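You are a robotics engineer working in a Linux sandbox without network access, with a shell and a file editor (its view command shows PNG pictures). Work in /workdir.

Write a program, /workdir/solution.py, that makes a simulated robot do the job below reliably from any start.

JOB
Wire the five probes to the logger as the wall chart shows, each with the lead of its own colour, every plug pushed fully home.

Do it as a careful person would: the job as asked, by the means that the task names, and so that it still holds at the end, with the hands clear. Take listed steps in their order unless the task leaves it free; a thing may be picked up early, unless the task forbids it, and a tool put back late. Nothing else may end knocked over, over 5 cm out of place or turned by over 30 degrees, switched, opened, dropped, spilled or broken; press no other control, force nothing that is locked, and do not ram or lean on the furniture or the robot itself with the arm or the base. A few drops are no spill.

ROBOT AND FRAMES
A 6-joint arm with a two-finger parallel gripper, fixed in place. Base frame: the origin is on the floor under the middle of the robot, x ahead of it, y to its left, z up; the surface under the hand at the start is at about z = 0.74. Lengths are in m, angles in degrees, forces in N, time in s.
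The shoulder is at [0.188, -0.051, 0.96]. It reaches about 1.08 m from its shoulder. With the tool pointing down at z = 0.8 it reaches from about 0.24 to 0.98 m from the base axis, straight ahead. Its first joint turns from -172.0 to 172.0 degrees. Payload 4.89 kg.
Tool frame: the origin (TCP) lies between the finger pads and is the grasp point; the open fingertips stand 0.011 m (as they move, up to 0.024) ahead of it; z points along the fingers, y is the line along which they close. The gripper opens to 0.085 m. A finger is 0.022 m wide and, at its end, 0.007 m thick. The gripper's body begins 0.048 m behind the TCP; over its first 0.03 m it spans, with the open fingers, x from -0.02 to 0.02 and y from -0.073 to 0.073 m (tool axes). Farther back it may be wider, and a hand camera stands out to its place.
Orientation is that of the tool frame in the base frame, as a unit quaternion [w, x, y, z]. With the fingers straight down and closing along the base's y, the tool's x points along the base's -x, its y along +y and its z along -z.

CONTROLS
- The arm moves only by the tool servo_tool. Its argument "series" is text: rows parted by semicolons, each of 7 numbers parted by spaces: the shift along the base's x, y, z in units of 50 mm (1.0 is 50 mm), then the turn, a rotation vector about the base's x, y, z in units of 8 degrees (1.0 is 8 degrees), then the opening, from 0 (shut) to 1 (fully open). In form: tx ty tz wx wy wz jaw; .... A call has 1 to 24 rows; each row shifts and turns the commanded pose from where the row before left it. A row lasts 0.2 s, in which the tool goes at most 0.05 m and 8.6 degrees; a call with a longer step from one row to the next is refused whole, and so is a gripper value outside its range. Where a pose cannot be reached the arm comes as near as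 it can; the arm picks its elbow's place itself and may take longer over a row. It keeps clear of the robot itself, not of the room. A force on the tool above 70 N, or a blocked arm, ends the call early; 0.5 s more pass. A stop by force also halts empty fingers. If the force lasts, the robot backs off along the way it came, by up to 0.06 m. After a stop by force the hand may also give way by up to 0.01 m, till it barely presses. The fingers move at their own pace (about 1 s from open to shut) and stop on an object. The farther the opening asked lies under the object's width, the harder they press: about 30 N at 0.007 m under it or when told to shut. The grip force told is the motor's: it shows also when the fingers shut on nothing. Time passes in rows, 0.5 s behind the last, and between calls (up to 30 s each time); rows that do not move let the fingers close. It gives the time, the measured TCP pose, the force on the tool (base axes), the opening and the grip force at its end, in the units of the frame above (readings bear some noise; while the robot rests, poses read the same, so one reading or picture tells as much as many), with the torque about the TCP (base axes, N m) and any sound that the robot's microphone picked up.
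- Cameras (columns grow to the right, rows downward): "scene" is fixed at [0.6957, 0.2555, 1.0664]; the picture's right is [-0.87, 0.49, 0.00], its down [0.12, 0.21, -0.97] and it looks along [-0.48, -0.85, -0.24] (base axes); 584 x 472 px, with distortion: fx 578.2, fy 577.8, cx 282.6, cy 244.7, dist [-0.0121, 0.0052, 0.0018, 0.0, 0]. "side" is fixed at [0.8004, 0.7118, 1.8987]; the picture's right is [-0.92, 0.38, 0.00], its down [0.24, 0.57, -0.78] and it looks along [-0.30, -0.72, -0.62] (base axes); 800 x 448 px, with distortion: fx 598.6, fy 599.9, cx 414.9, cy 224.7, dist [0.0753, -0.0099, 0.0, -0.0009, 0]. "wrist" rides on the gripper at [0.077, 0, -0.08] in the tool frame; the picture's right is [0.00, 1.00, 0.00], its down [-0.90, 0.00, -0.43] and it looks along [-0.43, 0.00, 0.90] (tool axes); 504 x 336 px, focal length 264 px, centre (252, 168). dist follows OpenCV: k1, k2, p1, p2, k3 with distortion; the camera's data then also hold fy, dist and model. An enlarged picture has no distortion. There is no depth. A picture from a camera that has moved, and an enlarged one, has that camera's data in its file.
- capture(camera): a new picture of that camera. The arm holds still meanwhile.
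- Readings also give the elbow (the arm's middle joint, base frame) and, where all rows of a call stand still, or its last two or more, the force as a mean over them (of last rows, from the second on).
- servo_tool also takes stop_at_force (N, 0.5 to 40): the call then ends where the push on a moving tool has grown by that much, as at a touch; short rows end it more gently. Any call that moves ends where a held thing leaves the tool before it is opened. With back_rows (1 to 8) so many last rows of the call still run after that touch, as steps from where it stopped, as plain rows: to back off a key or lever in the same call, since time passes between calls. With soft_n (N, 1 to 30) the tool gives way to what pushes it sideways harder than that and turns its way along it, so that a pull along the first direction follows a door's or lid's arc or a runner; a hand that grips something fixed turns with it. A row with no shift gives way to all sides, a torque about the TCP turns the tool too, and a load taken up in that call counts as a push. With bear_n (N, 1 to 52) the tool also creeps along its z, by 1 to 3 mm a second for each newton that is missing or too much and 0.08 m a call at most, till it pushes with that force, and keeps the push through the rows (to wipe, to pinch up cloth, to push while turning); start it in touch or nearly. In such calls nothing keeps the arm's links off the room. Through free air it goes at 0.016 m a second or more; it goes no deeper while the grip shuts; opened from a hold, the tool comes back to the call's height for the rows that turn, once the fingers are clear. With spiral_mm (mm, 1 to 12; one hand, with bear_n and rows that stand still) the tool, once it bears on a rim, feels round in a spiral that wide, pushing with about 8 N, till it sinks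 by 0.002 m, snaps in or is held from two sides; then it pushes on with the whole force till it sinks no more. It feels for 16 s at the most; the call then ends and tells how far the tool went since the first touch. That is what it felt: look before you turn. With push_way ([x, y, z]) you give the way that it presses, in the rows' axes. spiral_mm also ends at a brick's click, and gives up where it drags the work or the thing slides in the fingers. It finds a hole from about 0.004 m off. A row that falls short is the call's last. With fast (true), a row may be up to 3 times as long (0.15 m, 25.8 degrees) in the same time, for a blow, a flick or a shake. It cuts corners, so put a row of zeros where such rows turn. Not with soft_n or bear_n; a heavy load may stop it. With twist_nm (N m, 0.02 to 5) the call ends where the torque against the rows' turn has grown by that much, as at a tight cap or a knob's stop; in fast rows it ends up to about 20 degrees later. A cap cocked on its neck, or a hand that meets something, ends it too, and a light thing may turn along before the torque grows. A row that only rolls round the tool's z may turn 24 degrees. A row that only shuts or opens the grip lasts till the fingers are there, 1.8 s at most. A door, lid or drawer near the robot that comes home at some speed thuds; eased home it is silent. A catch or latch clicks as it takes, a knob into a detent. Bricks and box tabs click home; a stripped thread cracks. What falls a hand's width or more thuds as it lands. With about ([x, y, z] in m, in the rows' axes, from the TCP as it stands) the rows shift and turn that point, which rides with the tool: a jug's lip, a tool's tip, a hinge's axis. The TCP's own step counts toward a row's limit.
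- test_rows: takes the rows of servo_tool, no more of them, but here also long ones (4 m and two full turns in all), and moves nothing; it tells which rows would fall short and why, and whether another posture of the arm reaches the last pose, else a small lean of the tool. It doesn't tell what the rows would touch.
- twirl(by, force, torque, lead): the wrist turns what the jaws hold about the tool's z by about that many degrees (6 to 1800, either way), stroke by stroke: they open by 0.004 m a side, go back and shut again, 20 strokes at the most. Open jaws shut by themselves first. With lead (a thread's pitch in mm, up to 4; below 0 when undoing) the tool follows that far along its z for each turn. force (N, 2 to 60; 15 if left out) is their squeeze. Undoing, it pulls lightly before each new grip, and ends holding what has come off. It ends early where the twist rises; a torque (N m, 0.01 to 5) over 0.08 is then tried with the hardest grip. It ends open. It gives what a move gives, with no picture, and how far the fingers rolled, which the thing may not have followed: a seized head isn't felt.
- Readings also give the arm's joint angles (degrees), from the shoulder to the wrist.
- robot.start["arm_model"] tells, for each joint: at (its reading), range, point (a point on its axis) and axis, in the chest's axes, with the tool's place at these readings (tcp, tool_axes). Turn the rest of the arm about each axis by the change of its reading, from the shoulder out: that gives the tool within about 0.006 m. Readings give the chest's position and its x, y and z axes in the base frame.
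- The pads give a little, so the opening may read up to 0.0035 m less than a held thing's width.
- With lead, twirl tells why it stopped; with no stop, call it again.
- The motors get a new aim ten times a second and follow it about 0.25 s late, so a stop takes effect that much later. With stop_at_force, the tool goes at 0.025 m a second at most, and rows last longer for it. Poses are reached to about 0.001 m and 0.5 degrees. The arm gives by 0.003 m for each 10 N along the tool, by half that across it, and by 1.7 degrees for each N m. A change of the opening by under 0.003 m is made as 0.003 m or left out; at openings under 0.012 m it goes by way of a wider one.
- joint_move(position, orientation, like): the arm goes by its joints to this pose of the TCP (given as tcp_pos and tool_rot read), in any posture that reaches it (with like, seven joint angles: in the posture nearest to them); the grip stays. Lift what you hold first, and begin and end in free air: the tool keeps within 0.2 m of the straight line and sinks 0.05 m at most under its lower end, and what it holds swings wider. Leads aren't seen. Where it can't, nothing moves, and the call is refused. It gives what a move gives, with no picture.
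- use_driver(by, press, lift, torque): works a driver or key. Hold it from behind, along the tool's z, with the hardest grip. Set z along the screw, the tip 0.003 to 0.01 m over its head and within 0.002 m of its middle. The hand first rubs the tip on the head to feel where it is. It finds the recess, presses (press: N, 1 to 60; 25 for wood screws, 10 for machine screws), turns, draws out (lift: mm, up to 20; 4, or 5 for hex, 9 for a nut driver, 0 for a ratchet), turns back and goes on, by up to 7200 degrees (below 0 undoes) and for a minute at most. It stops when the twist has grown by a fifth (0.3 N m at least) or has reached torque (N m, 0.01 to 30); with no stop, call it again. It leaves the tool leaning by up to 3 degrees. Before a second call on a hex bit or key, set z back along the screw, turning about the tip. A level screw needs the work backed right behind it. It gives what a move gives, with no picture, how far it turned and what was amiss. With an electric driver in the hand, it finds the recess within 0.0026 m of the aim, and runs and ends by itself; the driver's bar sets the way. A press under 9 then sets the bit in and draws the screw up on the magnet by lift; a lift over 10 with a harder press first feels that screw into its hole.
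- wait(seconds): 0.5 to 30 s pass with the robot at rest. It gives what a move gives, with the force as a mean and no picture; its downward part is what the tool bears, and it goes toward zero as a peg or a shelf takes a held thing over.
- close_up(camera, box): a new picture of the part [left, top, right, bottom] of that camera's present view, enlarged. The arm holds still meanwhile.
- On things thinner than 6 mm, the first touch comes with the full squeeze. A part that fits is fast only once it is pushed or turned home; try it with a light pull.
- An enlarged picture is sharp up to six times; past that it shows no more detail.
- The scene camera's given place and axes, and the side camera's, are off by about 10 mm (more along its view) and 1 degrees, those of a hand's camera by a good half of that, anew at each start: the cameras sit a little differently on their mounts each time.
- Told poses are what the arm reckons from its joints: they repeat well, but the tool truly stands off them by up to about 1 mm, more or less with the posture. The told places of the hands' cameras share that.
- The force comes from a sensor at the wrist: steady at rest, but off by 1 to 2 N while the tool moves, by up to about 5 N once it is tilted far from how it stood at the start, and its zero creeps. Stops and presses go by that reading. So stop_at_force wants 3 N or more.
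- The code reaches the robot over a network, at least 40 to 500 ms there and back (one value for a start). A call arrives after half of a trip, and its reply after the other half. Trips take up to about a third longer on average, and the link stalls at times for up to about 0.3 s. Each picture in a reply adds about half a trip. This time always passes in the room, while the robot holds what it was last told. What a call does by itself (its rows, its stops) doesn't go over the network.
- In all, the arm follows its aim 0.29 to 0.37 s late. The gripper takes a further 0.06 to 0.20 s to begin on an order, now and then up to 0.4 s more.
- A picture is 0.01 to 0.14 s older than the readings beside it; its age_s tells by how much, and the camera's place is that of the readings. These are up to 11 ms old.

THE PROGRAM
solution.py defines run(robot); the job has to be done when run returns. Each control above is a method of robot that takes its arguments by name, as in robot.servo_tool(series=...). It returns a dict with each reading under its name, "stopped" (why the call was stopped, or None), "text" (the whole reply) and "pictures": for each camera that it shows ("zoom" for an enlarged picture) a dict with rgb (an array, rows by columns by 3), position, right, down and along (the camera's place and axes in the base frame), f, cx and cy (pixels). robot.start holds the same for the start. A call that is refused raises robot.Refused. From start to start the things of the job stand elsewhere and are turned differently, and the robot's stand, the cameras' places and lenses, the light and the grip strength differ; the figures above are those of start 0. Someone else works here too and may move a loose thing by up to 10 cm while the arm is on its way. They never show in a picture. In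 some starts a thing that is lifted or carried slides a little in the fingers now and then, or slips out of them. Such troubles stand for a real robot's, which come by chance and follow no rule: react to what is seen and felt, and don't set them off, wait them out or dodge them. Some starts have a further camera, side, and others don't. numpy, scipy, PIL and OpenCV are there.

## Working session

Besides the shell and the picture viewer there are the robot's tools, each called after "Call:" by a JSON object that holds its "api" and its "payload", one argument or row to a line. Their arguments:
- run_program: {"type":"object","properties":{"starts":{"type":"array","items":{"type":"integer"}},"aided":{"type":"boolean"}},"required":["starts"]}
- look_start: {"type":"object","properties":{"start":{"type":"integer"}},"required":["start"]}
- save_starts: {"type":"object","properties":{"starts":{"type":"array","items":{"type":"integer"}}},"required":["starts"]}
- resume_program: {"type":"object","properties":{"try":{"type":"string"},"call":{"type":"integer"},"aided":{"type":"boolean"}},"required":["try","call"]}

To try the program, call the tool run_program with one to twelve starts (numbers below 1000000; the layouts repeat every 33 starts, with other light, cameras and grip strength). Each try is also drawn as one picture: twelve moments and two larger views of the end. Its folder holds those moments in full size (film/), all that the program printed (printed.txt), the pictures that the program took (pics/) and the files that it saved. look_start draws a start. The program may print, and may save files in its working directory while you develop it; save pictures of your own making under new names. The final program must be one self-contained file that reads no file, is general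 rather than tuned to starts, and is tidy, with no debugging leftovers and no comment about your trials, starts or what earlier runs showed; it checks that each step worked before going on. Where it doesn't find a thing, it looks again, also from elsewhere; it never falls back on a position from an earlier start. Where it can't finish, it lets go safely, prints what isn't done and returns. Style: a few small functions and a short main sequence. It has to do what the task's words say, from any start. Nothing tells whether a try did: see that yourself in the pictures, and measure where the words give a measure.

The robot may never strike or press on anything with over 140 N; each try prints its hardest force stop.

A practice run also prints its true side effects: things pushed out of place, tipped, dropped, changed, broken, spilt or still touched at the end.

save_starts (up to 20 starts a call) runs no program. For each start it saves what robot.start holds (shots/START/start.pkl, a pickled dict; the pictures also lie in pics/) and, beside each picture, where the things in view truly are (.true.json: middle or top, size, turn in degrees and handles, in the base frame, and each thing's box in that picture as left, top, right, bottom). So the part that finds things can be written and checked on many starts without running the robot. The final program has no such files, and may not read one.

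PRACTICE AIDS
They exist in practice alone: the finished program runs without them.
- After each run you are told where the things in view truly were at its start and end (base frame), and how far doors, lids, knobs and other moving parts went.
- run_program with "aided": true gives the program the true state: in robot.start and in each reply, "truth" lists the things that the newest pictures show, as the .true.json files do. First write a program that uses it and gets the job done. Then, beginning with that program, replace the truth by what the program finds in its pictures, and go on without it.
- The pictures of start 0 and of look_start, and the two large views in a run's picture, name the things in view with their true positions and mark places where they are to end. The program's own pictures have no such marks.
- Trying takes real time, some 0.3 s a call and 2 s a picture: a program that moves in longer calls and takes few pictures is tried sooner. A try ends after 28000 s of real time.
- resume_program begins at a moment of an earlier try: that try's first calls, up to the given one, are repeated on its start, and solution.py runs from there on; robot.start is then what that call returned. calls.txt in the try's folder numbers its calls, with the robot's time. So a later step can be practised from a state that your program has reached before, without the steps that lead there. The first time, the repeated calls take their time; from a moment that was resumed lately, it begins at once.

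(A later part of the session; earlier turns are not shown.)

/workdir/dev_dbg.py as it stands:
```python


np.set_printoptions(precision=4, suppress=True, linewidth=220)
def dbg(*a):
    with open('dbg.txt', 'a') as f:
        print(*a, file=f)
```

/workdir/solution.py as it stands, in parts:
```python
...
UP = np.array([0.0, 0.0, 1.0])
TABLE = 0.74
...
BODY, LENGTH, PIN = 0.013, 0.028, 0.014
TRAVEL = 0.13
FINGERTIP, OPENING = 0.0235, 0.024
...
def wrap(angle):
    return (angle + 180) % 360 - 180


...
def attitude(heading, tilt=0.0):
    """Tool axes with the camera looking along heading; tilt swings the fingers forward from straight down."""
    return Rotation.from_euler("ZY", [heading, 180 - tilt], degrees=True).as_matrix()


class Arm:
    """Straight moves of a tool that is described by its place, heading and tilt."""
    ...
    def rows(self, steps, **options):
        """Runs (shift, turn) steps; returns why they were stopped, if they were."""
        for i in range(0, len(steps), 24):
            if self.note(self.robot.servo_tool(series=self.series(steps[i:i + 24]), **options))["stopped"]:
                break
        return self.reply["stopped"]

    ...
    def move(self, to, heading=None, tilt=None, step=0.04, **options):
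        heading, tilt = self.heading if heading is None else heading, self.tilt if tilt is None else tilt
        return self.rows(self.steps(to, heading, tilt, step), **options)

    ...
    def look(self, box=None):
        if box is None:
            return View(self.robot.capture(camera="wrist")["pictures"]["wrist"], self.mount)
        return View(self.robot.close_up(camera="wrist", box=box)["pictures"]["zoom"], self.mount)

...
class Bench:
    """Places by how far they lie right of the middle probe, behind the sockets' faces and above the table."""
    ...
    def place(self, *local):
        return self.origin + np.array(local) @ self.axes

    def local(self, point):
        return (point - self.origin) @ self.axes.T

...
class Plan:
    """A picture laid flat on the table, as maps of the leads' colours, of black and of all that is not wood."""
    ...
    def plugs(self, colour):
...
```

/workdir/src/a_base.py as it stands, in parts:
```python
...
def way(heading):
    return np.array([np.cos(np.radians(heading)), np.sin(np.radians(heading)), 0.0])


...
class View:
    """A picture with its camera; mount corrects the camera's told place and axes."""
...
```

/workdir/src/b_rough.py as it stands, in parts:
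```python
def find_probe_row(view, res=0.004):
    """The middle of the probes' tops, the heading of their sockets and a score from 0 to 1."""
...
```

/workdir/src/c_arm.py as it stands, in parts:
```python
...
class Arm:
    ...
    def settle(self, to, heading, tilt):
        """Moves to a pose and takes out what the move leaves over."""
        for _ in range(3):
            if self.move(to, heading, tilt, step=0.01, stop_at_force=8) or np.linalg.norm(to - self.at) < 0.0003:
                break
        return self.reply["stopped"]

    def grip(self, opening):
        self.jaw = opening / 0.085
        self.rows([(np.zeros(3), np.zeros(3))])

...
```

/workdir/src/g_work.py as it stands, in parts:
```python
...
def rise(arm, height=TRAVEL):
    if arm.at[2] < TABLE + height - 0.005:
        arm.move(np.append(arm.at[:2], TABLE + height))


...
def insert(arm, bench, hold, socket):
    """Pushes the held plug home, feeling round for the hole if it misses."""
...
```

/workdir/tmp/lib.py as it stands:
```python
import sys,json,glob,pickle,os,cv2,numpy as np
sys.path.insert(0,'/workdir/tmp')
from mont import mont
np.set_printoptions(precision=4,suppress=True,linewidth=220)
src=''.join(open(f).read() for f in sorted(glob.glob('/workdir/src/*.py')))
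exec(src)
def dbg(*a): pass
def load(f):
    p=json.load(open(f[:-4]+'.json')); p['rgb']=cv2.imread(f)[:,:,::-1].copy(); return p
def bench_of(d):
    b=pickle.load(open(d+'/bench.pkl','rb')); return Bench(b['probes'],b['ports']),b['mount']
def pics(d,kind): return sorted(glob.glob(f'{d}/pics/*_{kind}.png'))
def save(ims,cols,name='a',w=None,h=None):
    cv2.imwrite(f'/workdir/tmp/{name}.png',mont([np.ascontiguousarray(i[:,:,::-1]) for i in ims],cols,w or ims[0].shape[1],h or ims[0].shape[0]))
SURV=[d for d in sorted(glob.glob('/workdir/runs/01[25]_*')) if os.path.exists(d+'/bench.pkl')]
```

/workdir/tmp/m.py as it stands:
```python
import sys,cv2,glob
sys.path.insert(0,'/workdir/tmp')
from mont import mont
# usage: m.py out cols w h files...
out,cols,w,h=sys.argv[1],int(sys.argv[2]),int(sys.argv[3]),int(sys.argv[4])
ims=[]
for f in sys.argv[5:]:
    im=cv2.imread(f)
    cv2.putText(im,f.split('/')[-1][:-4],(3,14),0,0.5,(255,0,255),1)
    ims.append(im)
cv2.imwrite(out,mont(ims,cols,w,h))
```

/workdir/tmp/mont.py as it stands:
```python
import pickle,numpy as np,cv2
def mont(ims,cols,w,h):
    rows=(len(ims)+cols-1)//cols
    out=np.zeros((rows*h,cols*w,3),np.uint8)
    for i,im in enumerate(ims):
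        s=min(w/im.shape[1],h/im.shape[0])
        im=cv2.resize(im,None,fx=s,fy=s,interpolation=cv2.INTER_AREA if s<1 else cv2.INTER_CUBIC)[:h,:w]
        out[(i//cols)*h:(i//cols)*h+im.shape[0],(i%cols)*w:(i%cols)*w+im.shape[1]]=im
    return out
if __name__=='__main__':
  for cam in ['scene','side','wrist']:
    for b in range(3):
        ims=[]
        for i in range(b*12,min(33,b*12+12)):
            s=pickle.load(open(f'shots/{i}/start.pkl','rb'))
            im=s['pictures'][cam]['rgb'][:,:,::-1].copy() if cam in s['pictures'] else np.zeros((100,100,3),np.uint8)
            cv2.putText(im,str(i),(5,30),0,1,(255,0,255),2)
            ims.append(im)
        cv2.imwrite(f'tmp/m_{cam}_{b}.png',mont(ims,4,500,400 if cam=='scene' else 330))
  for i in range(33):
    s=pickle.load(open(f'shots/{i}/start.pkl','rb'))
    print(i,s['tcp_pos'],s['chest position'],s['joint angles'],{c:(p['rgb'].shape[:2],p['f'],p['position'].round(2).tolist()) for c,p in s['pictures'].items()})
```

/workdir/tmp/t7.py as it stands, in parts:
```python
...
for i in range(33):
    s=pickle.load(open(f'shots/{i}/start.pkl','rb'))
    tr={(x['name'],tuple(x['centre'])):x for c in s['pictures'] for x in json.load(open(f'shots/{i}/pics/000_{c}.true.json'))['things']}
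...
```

View /workdir/tmp/a.png

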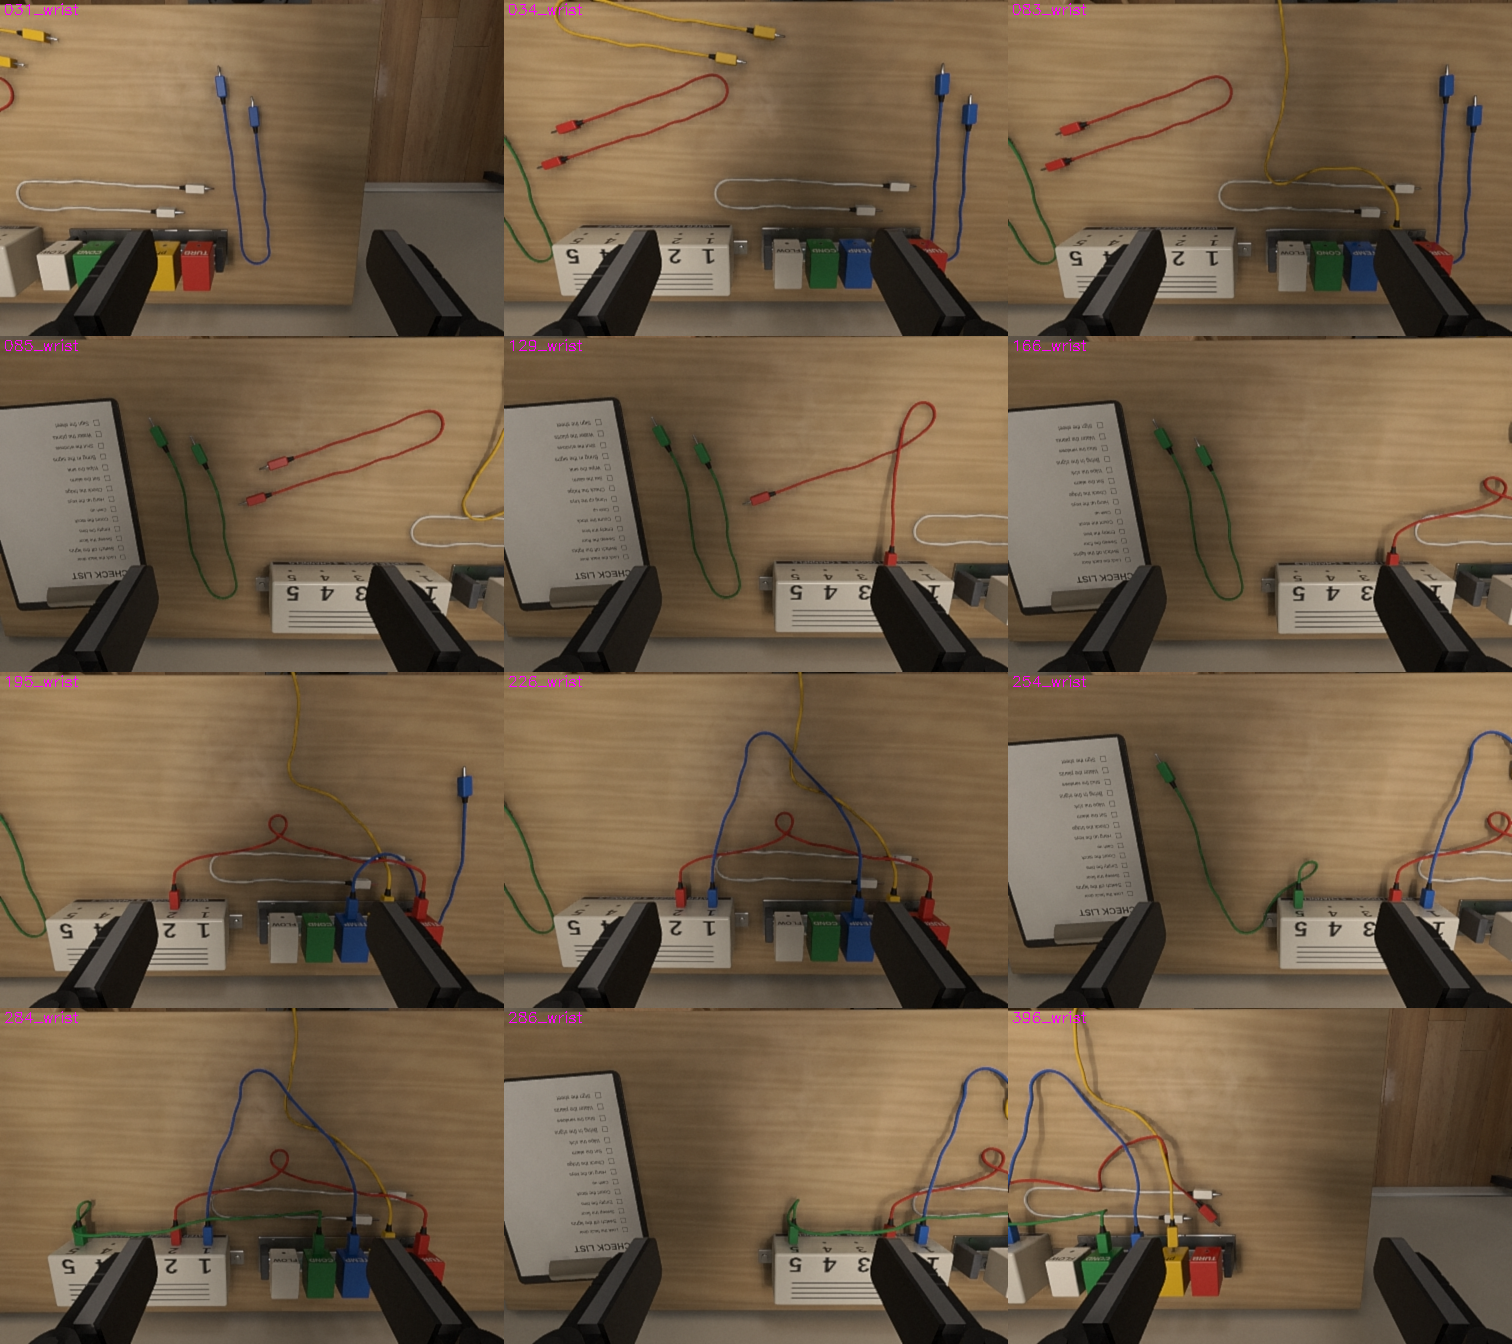

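```bash
cd /workdir && ls shots/7 shots/7/pics; python3 - <<'E'
import json
d=json.load(open('shots/7/pics/000_scene.true.json')) if __import__('os').path.exists('shots/7/pics/000_scene.true.json') else None
print(json.dumps(d)[:2500])
E
ls tmp
```

```text
shots/7:
pics
start.pkl

shots/7/pics:
000_scene.json
000_scene.png
000_scene.true.json
000_side.json
000_side.png
000_side.true.json
000_wrist.json
000_wrist.png
000_wrist.true.json
{"time_s": 0.0, "things": [{"name": "red lead", "centre": [0.425, -0.426, 0.743], "corners": [[0.487, -0.555, 0.746], [0.487, -0.555, 0.746], [0.401, -0.321, 0.742], [0.375, -0.328, 0.742]], "top_z": 0.746, "box": [335, 182, 363, 273]}, {"name": "red plug", "centre": [0.495, -0.578, 0.746], "size": [0.013, 0.013, 0.052], "yaw": -80.0, "tilt": 90, "foot_top_z": [0.74, 0.753], "box": [348, 166, 354, 183]}, {"name": "red plug", "centre": [0.443, -0.548, 0.746], "size": [0.013, 0.013, 0.052], "yaw": -69.0, "tilt": 90, "foot_top_z": [0.74, 0.753], "box": [360, 183, 366, 200]}, {"name": "yellow lead", "centre": [0.311, -0.432, 0.743], "corners": [[0.308, -0.539, 0.742], [0.316, -0.289, 0.746], [0.316, -0.289, 0.746], [0.281, -0.533, 0.742]], "top_z": 0.746, "box": [359, 234, 411, 295]}, {"name": "yellow plug", "centre": [0.32, -0.265, 0.746], "size": [0.013, 0.013, 0.052], "yaw": 61.0, "tilt": 90, "foot_top_z": [0.74, 0.753], "box": [349, 295, 363, 312]}, {"name": "yellow plug", "centre": [0.352, -0.316, 0.746], "size": [0.013, 0.013, 0.052], "yaw": 100.0, "tilt": 90, "foot_top_z": [0.74, 0.753], "box": [347, 272, 361, 288]}, {"name": "blue lead", "centre": [0.545, 0.013, 0.743], "corners": [[0.407, -0.021, 0.746], [0.656, 0.015, 0.742], [0.651, 0.043, 0.742], [0.407, -0.021, 0.746]], "top_z": 0.746, "box": [172, 332, 273, 384]}, {"name": "blue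 plug", "centre": [0.383, -0.024, 0.746], "size": [0.013, 0.013, 0.052], "yaw": -173.0, "tilt": 90, "foot_top_z": [0.74, 0.753], "box": [272, 374, 294, 385]}, {"name": "blue plug", "centre": [0.423, 0.021, 0.746], "size": [0.013, 0.013, 0.052], "yaw": 160.0, "tilt": 90, "foot_top_z": [0.74, 0.753], "box": [248, 382, 268, 393]}, {"name": "green lead", "centre": [0.553, -0.651, 0.743], "corners": [[0.425, -0.703, 0.746], [0.657, -0.642, 0.742], [0.651, -0.612, 0.742], [0.449, -0.647, 0.746]], "top_z": 0.746, "box": [306, 132, 394, 164]}, {"name": "green plug", "centre": [0.403, -0.713, 0.746], "size": [0.013, 0.013, 0.052], "yaw": -145.0, "tilt": 90, "foot_top_z": [0.74, 0.753], "box": [393, 149, 406, 156]}, {"name": "green plug", "centre": [0.427, -0.657, 0.746], "size": [0.013, 0.013, 0.052], "yaw": -175.0, "tilt": 90, "foot_top_z": [0.74, 0.753], "box": [377, 161, 393, 167]}, {"name": "white lead", "centre": [0.543, -0.23, 0.743], "corners": [[0.528, -0.334, 0.742], [0.559, -0.335, 0.742], [0.53, -0.088, 0.746], [0.53, -0.088, 0.746]], "top_z": 0.746, "box": [241, 235, 297, 322]}, {"name": "white plug", "centre": [0.531, 
a.png
b.png
geo.py
last.sh
lib.py
m.py
m_scene_0.png
m_scene_1.png
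m_scene_2.png
m_side_0.png
m_side_1.png
m_side_2.png
m_wrist_0.png
m_wrist_1.png
m_wrist_2.png
main_push.py
main_survey.py
mont.py
show.sh
sol.py
t1.py
t10.py
t11.py
t2.py
t3.py
t4.py
t5.py
t6.py
t7.py
t8.py
t9.py
```

```bash
cd /workdir && cat > tmp/layouts.py <<'E'
import json,glob,numpy as np,cv2,pickle,sys
sys.path.insert(0,'/workdir/tmp')
from mont import mont
COL={'red':(0,0,220),'yellow':(0,200,220),'blue':(220,80,0),'green':(0,150,0),'white':(150,150,150)}
def things(i):
    out={}
    for f in glob.glob(f'shots/{i}/pics/*.true.json'):
        for t in json.load(open(f))['things']:
            c=t.get('centre') or t.get('top') or t.get('middle')
            out[(t['name'],tuple(c) if c else None)]=t
    return list(out.values())
if __name__=='__main__':
  print({t['name'] for t in things(7)})
  print([t for t in things(7) if 'lead' not in t['name'] and 'plug' not in t['name']])
E
python3 tmp/layouts.py | cut -c1-3000
```

```text
{'yellow lead', 'yellow plug', 'green plug', 'white plug', 'red lead', 'green lead', 'blue plug', 'white lead', 'red plug', 'blue lead'}
[]
```

```bash
cd /workdir && cat > tmp/layouts2.py <<'E'
from lib import *
from layouts import things, COL
ims=[]
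for i in range(33):
    s=pickle.load(open(f'shots/{i}/start.pkl','rb'))
    g=max((find_probe_row(View(p)) for p in s['pictures'].values()),key=lambda g:g[2])
    im=np.full((250,480,3),255,np.uint8)
    if g[0] is not None:
        o=g[0]-0.025*way(g[1]); R=np.array([way(g[1]-90),way(g[1])])
        px=lambda t,n:(int((t+0.38)*440),int((0.16-n)*440))
        P=lambda p:px(*(R@(np.array(p)-o)))
        cv2.rectangle(im,px(-.125,0),px(.125,.06),(0,0,0));cv2.rectangle(im,px(.172,0),px(.408,.08),(0,0,0));cv2.rectangle(im,px(-.33,-.31),px(.9,.14),(200,200,200))
        for t in things(i):
            c=COL.get(t['name'].split()[0])
            if 'plug' in t['name']: cv2.circle(im,P(t['centre']),5,c,-1)
            elif 'lead' in t['name']: cv2.polylines(im,[np.int32([P(q) for q in t['corners']])],True,c,2)
    cv2.putText(im,f'{i} {g[2]:.2f}',(5,20),0,.6,(255,0,255),2)
    ims.append(im)
cv2.imwrite('tmp/a.png',mont(ims,5,384,200))
E
PYTHONPATH=tmp python3 tmp/layouts2.py
```

```text
Traceback (most recent call last):
  File "/workdir/tmp/layouts2.py", line 1, in <module>
    from lib import *
  File "/workdir/tmp/lib.py", line 1, in <module>
    import sys,json,glob,pickle,os,cv2,numpy as np
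ModuleNotFoundError: No module named 'cv2'
```

View /workdir/tmp/a.png

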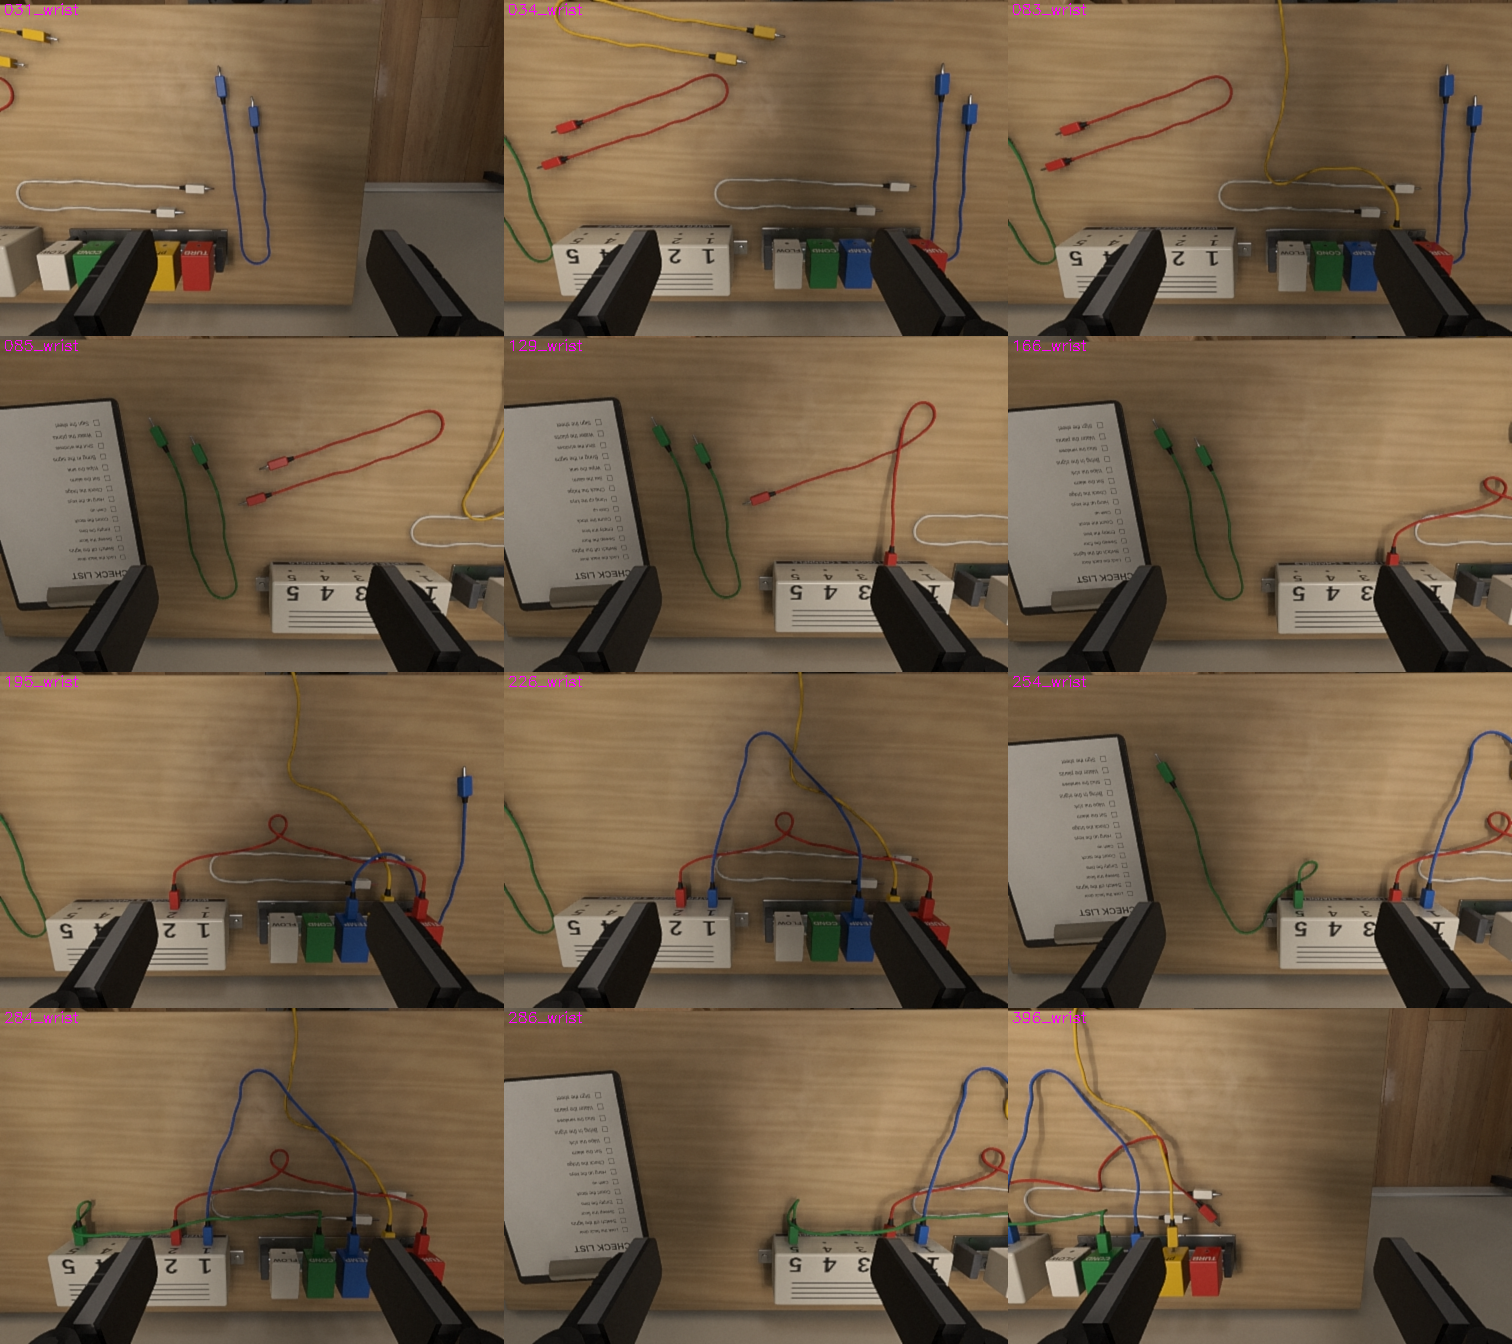

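```bash
cd /workdir && python3 tmp/layouts2.py && echo ok
```

```text
ok
```

View /workdir/tmp/a.png

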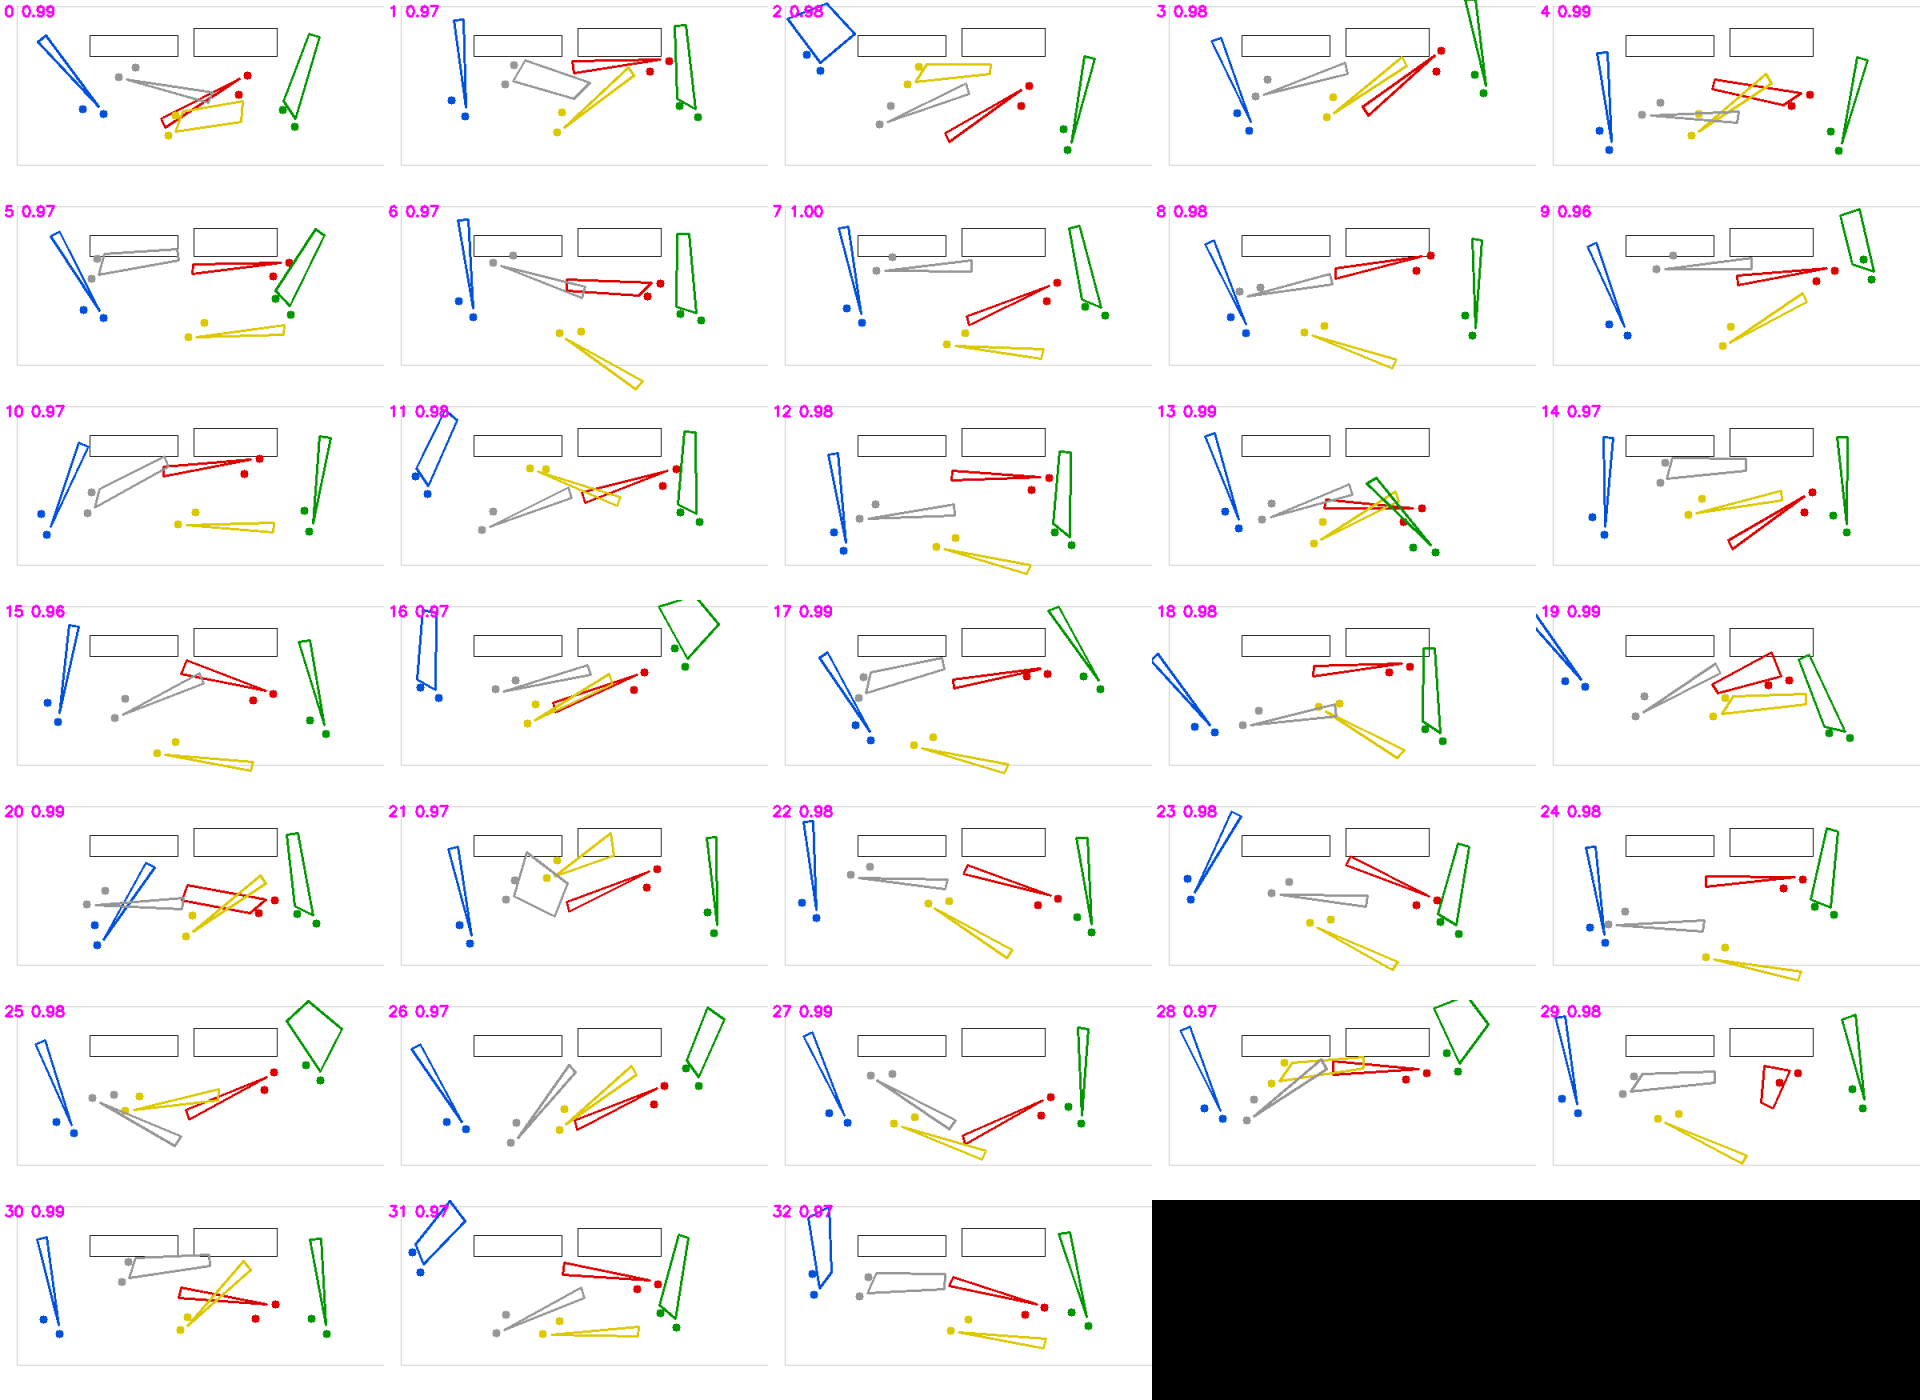

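```bash
cd /workdir && cat tmp/main_push.py; sed -n 28,36p runs/018_start7/calls.txt; sed -n 54,82p runs/018_start7/calls.txt | tr '\n' ';'; cat tmp/last.sh
```

```text
def run(robot):
    arm = Arm.__new__(Arm); arm.robot=robot; arm.jaw=0; arm.mount=np.zeros(6); arm.note(robot.start)
    n=way(arm.heading); p0=arm.at.copy(); A=np.array([way(arm.heading-90),n,UP])
    for k in range(16):
        s=arm.rows([(0.001*n,np.zeros(3))]+[(np.zeros(3),np.zeros(3))]*2)
        print(k+1, (A@(arm.at-p0)*1000).round(1), (A@arm.force).round(1), (A@arm.reply['moment']).round(2), round(arm.tilt,1), arm.reply.get('heard'), s)
        if -arm.force@n>38: break
28 29.7 s servo_tool
29 29.8 s capture
30 33.6 s servo_tool
31 33.7 s capture
32 38.4 s servo_tool
33 38.5 s capture
34 40.0 s servo_tool
35 41.3 s servo_tool
36 43.7 s servo_tool
54 81.8 s servo_tool;55 84.2 s servo_tool;56 84.3 s close_up;57 85.3 s servo_tool;58 86.3 s servo_tool;59 87.2 s servo_tool;60 89.3 s servo_tool;61 91.8 s servo_tool;62 92.0 s close_up;63 93.8 s servo_tool;64 94.9 s servo_tool;65 97.0 s servo_tool;66 97.1 s capture;67 99.9 s servo_tool;68 100.0 s capture;69 103.7 s servo_tool;70 103.8 s capture;71 108.3 s servo_tool;72 108.4 s capture;73 110.5 s servo_tool;74 111.9 s servo_tool;75 112.7 s servo_tool;76 117.0 s servo_tool;77 118.1 s servo_tool;78 120.0 s servo_tool;79 120.2 s capture;80 122.8 s servo_tool;81 122.9 s capture;82 125.8 s servo_tool;d=$(ls -d /workdir/runs/* | tail -1); echo $d; python3 /workdir/tmp/m.py /workdir/tmp/a.png ${1:-4} 504 336 $(ls $d/pics/*.png | grep -v 000_)
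```

```bash
cd /workdir && P=runs/018_start7/pics; Q=runs/018_start13/pics; ls $Q/*zoom.png | xargs -n1 basename | tr '\n' ' '; python3 tmp/m.py tmp/a.png 3 504 504 $P/061_zoom.png $P/068_zoom.png $P/075_zoom.png $P/111_zoom.png $P/118_zoom.png $P/124_zoom.png; python3 -c "
import cv2;print(cv2.imread('$P/061_zoom.png').shape)"; cat $P/061_zoom.json
```

```text
006_zoom.png 008_zoom.png 010_zoom.png 013_zoom.png 015_zoom.png 017_zoom.png 020_zoom.png 022_zoom.png 025_zoom.png 026_zoom.png 027_zoom.png 028_zoom.png 029_zoom.png 047_zoom.png 054_zoom.png 061_zoom.png 082_zoom.png 089_zoom.png 096_zoom.png 116_zoom.png 123_zoom.png 129_zoom.png 149_zoom.png 155_zoom.png 162_zoom.png 180_zoom.png 186_zoom.png 191_zoom.png 210_zoom.png 216_zoom.png 226_zoom.png 243_zoom.png 248_zoom.png 255_zoom.png 271_zoom.png 277_zoom.png 283_zoom.png 302_zoom.png 309_zoom.png 315_zoom.png 335_zoom.png 341_zoom.png 345_zoom.png (336, 504, 3)
{"position": [0.3386, -0.3934, 0.8482], "right": [-0.9875, 0.1581, 0.0003], "down": [0.143, 0.8924, 0.4281], "along": [0.0674, 0.4227, -0.9038], "f": 702.8, "cx": 252.0, "cy": 0.0, "age_s": 0.031}
```

View /workdir/tmp/a.png

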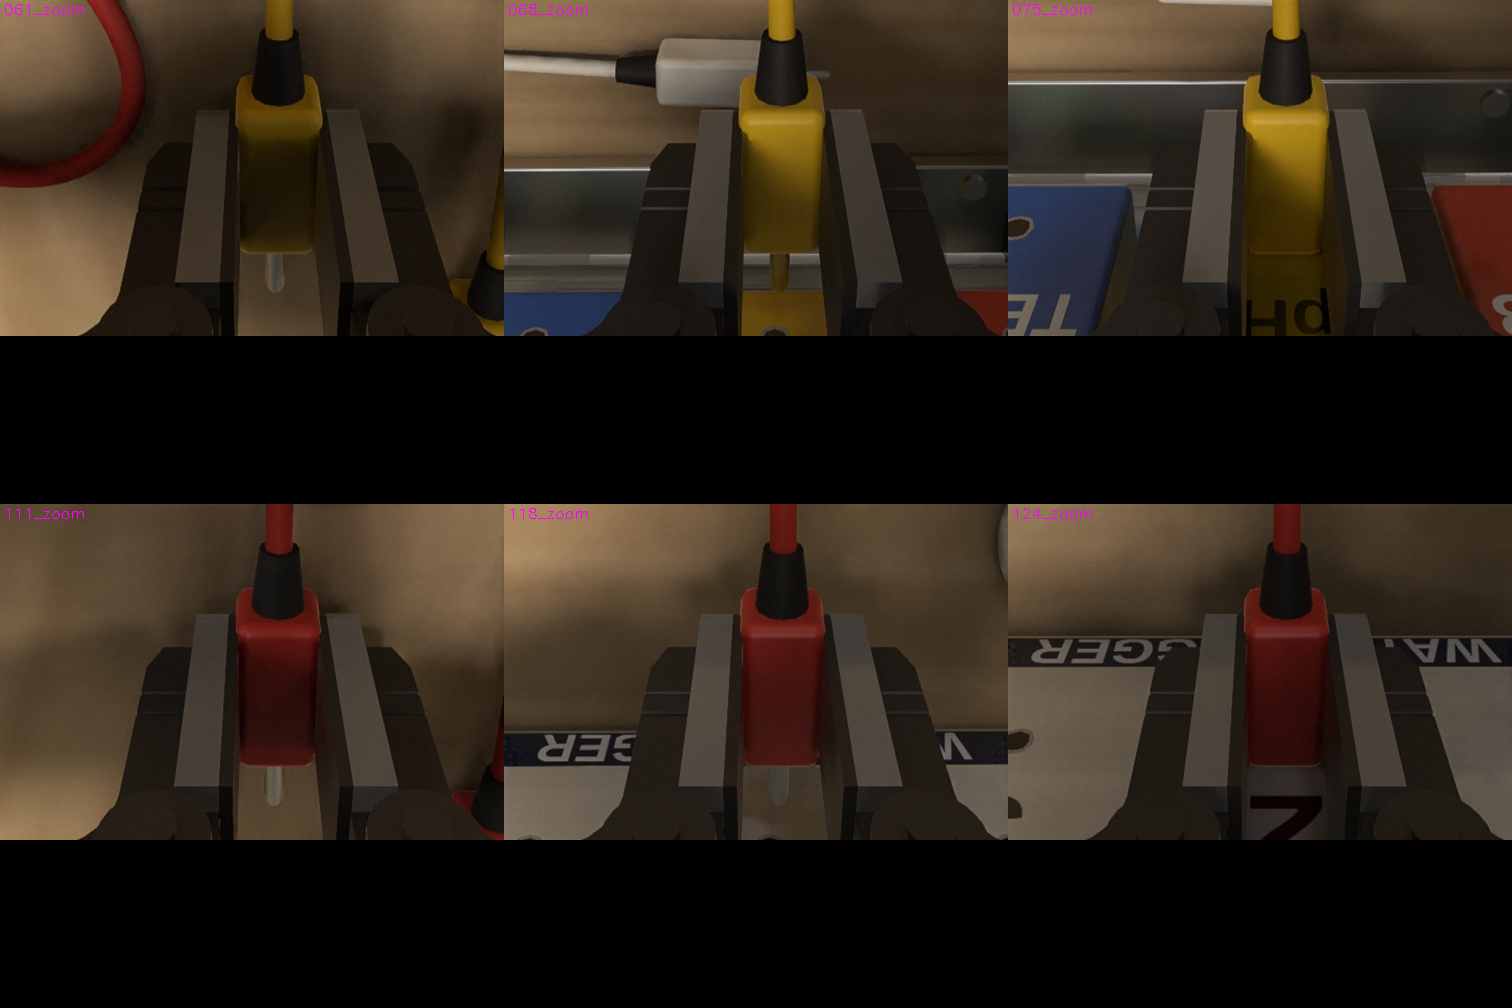

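```bash
cd /workdir && cat > tmp/exp_head.py <<'E'

def resume(robot, run):
    import pickle
    s0 = pickle.load(open('/workdir/shots/%d/start.pkl' % run[1], 'rb'))
    for k in ('arm_model', 'chest position'):
        robot.start.setdefault(k, s0[k])
    arm = Arm(robot)
    b = BENCH
    arm.mount = np.array(b['mount'])
    return arm, Bench(np.array(b['probes']), np.array(b['ports']))
E
cat > tmp/mkexp.py <<'E'
import sys,pickle,glob,re,numpy as np
run,main=sys.argv[1],sys.argv[2]
b=pickle.load(open(f'/workdir/runs/{run}/bench.pkl','rb'))
start=int(run.split('start')[1])
s0=pickle.load(open(f'/workdir/shots/{start%33}/start.pkl','rb'))
src=''.join(open(f).read() for f in sorted(glob.glob('/workdir/src/*.py')))+open('/workdir/dev_dbg.py').read()
tl=lambda d:{k:np.asarray(v).tolist() for k,v in d.items()}
src+=f"""
BENCH={tl(b)!r}
def resume(robot):
    robot.start.setdefault('arm_model',{tl(s0['arm_model'])!r})
    arm = Arm(robot)
    arm.mount = np.array(BENCH['mount'])
    return arm, Bench(np.array(BENCH['probes']), np.array(BENCH['ports']))
"""+open(main).read()
open('/workdir/solution.py','w').write(src)
E
cat > tmp/e1.py <<'E'

def run(robot):
    arm, bench = resume(robot)
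    def where():
        arm.jaw=1.0
        arm.move(bench.place(0, -0.125, 0.2), bench.heading, -12)
        plan = Plan(arm.look(), bench, (-0.2, 0.2), (-0.3, 0.1), 0.001)
        ps = plan.plugs('white')
        print([(bench.local(p.at)[:2].round(4).tolist(), round(wrap(p.heading-bench.heading)), round(float(p.score),2)) for p in ps])
        return max(ps[:2], key=lambda p: bench.local(p.at)[1])
    for tilt, force, dist in ((0, 6, 0.02), (0, 12, 0.02), (8, 8, 0.02)):
        plug = where()
        top = plug.at + BODY / 2 * UP - attitude(bench.heading, tilt)[:, 2] * FINGERTIP
        arm.jaw = 0.0
        arm.move(np.append(top[:2], TABLE + TRAVEL) - 0.03*bench.ahead, bench.heading, tilt)
        arm.move(top + 0.012 * UP, stop_at_force=8)
        s = arm.move(top - 0.006 * UP, step=0.002, stop_at_force=4)
        print('touch', bool(s), bench.axes@(arm.at - top), bench.axes@arm.force)
        s = arm.rows([(np.zeros(3), np.zeros(3))]*3, bear_n=force)
        print('bear', s, bench.axes@(arm.at - top), bench.axes@arm.force)
        s = arm.move(arm.at - dist * bench.ahead, step=0.004, bear_n=force)
        print('drawn', s, bench.axes@(arm.at - top), bench.axes@arm.force)
        arm.look([126,126,378,294])
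        rise(arm)
    where()
E
python3 tmp/mkexp.py 018_start7 tmp/e1.py && python3 -c "import solution"
```

```text
(no output)
```

Call:
{"api": "resume_program", "payload": {
  "try": "018_start7",
  "call": 30
}}

```text
start 7: the program ran to its end; ended at 81 s after 29 calls; force stops 0; side effects: none; picture: runs/020_start7/film.png
truly, at the start (base frame, m): red lead middle [0.425, -0.426, 0.743]; red plug middle [0.495, -0.578, 0.746], turned -80.0 degrees; red plug middle [0.443, -0.548, 0.746], turned -69.0 degrees; yellow lead middle [0.311, -0.432, 0.743]; yellow plug middle [0.32, -0.265, 0.746], turned 61.0 degrees; yellow plug middle [0.352, -0.316, 0.746], turned 100.0 degrees; blue lead middle [0.545, 0.013, 0.743]; blue plug middle [0.383, -0.024, 0.746], turned -173.0 degrees; blue plug middle [0.423, 0.021, 0.746], turned 160.0 degrees; green lead middle [0.553, -0.651, 0.743]; green plug middle [0.403, -0.713, 0.746], turned -145.0 degrees; green plug middle [0.427, -0.657, 0.746], turned -175.0 degrees; white lead middle [0.543, -0.23, 0.743]; white plug middle [0.531, -0.064, 0.746], turned 105.0 degrees; white plug middle [0.569, -0.11, 0.746], turned 70.0 degrees
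truly, at the end (base frame, m): red lead middle [0.425, -0.426, 0.743]; red plug middle [0.495, -0.578, 0.746], turned -80.0 degrees; red plug middle [0.443, -0.548, 0.746], turned -69.0 degrees; yellow lead middle [0.311, -0.432, 0.743]; yellow plug middle [0.32, -0.265, 0.746], turned 61.0 degrees; yellow plug middle [0.352, -0.316, 0.746], turned 100.0 degrees; blue lead middle [0.545, 0.013, 0.743]; blue plug middle [0.383, -0.024, 0.746], turned -173.0 degrees; blue plug middle [0.423, 0.021, 0.746], turned 160.0 degrees; green lead middle [0.553, -0.651, 0.743]; green plug middle [0.403, -0.713, 0.746], turned -145.0 degrees; green plug middle [0.427, -0.657, 0.746], turned -175.0 degrees; white lead middle [0.543, -0.23, 0.743]; white plug middle [0.531, -0.064, 0.746], turned 105.0 degrees; white plug middle [0.563, -0.11, 0.746], turned 75.0 degrees
[([-0.0806, -0.0623], 86, 0.84), ([-0.0333, -0.0228], 82, 0.72)]
touch True [0.0004 0.0004 0.0005] [ 0.1 -0.1  0.5]
bear None [0.0004 0.0005 0.0005] [-0.5997 -1.1002  5.6   ]
drawn None [ 0.0003 -0.0194  0.0012] [-0.7004  1.5998  9.3   ]
[([-0.0805, -0.0621], 85, 0.8), ([-0.0332, -0.0246], 82, 0.71)]
touch True [ 0.0005 -0.0003  0.0005] [-0.4001  0.2999  0.5   ]
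bear None [ 0.0005 -0.0002  0.0004] [-1.6993 -2.7005 13.3   ]
drawn None [ 0.0001 -0.0163  0.0004] [-1.2015  5.7997 12.    ]
[([-0.0806, -0.0622], 85, 0.8), ([-0.0334, -0.0274], 84, 0.72)]
touch True [0.     0.0001 0.0015] [-0.2    -0.1001  0.4   ]
bear None [0.     0.0001 0.0014] [-1.0995 -1.9003  8.1   ]
drawn None [-0.0002 -0.0181  0.0003] [-1.8005  1.6995  8.5   ]
[([-0.0808, -0.0617], 86, 0.8), ([-0.0336, -0.0289], 86, 0.74)]
```

```bash
cd /workdir && cat > tmp/e1.py <<'E'

def run(robot):
    arm, bench = resume(robot)
    def where():
        arm.jaw=1.0
        arm.move(bench.place(0, -0.125, 0.2), bench.heading, -12)
        plan = Plan(arm.look(), bench, (-0.2, 0.2), (-0.3, 0.1), 0.001)
        ps = plan.plugs('white')
        print([(bench.local(p.at)[:2].round(4).tolist(), round(wrap(p.heading-bench.heading)), round(float(p.score),2)) for p in ps])
        return max(ps[:2], key=lambda p: bench.local(p.at)[1])
    for tilt, off, dist in ((45, 0.0045, 0.03), (30, 0.004, 0.03), (45, 0.003, 0.03)):
        plug = where()
        heading = plug.heading - 90
        z = attitude(heading, tilt)[:, 2]
        place = plug.at - z * (FINGERTIP + off)
        arm.jaw = 0.04/0.085
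        arm.move(place - 0.08*z, heading, tilt)
        arm.move(place - 0.012 * z, stop_at_force=8)
        s = arm.settle(place, heading, tilt)
        print('touch', bool(s), bench.axes@(arm.at - place), bench.axes@arm.force, arm.joints)
        arm.look([126,126,378,294])
        arm.grip(0)
        print('width', arm.width, bench.axes@arm.force)
        arm.look([126,126,378,294])
        s = arm.move(arm.at - dist * bench.ahead + 0.002*UP, step=0.004, stop_at_force=8)
        print('drawn', s, arm.width, bench.axes@arm.force)
        arm.grip(0.04)
        arm.move(arm.at - 0.08*z)
    where()
E
python3 tmp/mkexp.py 018_start7 tmp/e1.py && python3 -c "import solution"
```

```text
(no output)
```

Call:
{"api": "resume_program", "payload": {
  "try": "018_start7",
  "call": 30
}}

```text
start 7: the program ran to its end; ended at 91 s after 39 calls; force stops 0; side effects: none; picture: runs/021_start7/film.png
truly, at the start (base frame, m): red lead middle [0.425, -0.426, 0.743]; red plug middle [0.495, -0.578, 0.746], turned -80.0 degrees; red plug middle [0.443, -0.548, 0.746], turned -69.0 degrees; yellow lead middle [0.311, -0.432, 0.743]; yellow plug middle [0.32, -0.265, 0.746], turned 61.0 degrees; yellow plug middle [0.352, -0.316, 0.746], turned 100.0 degrees; blue lead middle [0.545, 0.013, 0.743]; blue plug middle [0.383, -0.024, 0.746], turned -173.0 degrees; blue plug middle [0.423, 0.021, 0.746], turned 160.0 degrees; green lead middle [0.553, -0.651, 0.743]; green plug middle [0.403, -0.713, 0.746], turned -145.0 degrees; green plug middle [0.427, -0.657, 0.746], turned -175.0 degrees; white lead middle [0.543, -0.23, 0.743]; white plug middle [0.531, -0.064, 0.746], turned 105.0 degrees; white plug middle [0.569, -0.11, 0.746], turned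 70.0 degrees
truly, at the end (base frame, m): red lead middle [0.425, -0.426, 0.743]; red plug middle [0.495, -0.578, 0.746], turned -80.0 degrees; red plug middle [0.443, -0.548, 0.746], turned -69.0 degrees; yellow lead middle [0.311, -0.432, 0.743]; yellow plug middle [0.32, -0.265, 0.746], turned 61.0 degrees; yellow plug middle [0.352, -0.316, 0.746], turned 100.0 degrees; blue lead middle [0.545, 0.013, 0.743]; blue plug middle [0.383, -0.024, 0.746], turned -173.0 degrees; blue plug middle [0.423, 0.021, 0.746], turned 160.0 degrees; green lead middle [0.553, -0.651, 0.743]; green plug middle [0.403, -0.713, 0.746], turned -145.0 degrees; green plug middle [0.427, -0.657, 0.746], turned -175.0 degrees; white lead middle [0.522, -0.211, 0.743]; white plug middle [0.507, -0.035, 0.746], turned 95.0 degrees; white plug middle [0.523, -0.109, 0.746], turned -124.0 degrees
[([-0.0806, -0.0623], 85, 0.83), ([-0.0334, -0.0229], 82, 0.73)]
touch False [ 0.0001 -0.0002  0.0001] [-0.5997 -1.0002  0.    ] [-38.4, 45.7, 0.0, 145.4, 231.9, 69.1, -22.9]
width 0.0281 [-0.7998 -0.9002  0.2   ]
drawn None 0.0281 [-0.5999 -0.2002  0.    ]
[([-0.0355, -0.0538], 87, 0.82), ([-0.082, -0.0661], 85, 0.78)]
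touch False [ 0.     -0.0003  0.0001] [-0.5    -0.1001  2.7   ] [-38.1, 29.9, 0.0, 145.4, 200.7, 73.6, -30.6]
width 0.0283 [-0.7998 -0.8002  3.4   ]
drawn None 0.0283 [-0.4001  0.2999 -0.1   ]
[([-0.0887, -0.097], 90, 0.91), ([-0.0386, -0.0841], 97, 0.84)]
touch False [-0.0003 -0.0001  0.0004] [-0.2996 -1.5001  5.2   ] [-53.8, 45.0, 0.0, 154.8, 225.9, 51.7, -51.6]
width 0.0 [ 3.4003 -1.0991  6.1   ]
drawn stopped in row 4: the held thing left the tool; the commanded pose is now the measured one 0.0 [-0.2    -0.1001  0.4   ]
[([-0.1088, -0.0857], 85, 0.87), ([-0.0342, -0.0694], 110, 0.79)]
```

```bash
cd /workdir && sh tmp/last.sh 3
```

```text
/workdir/runs/021_start7
```

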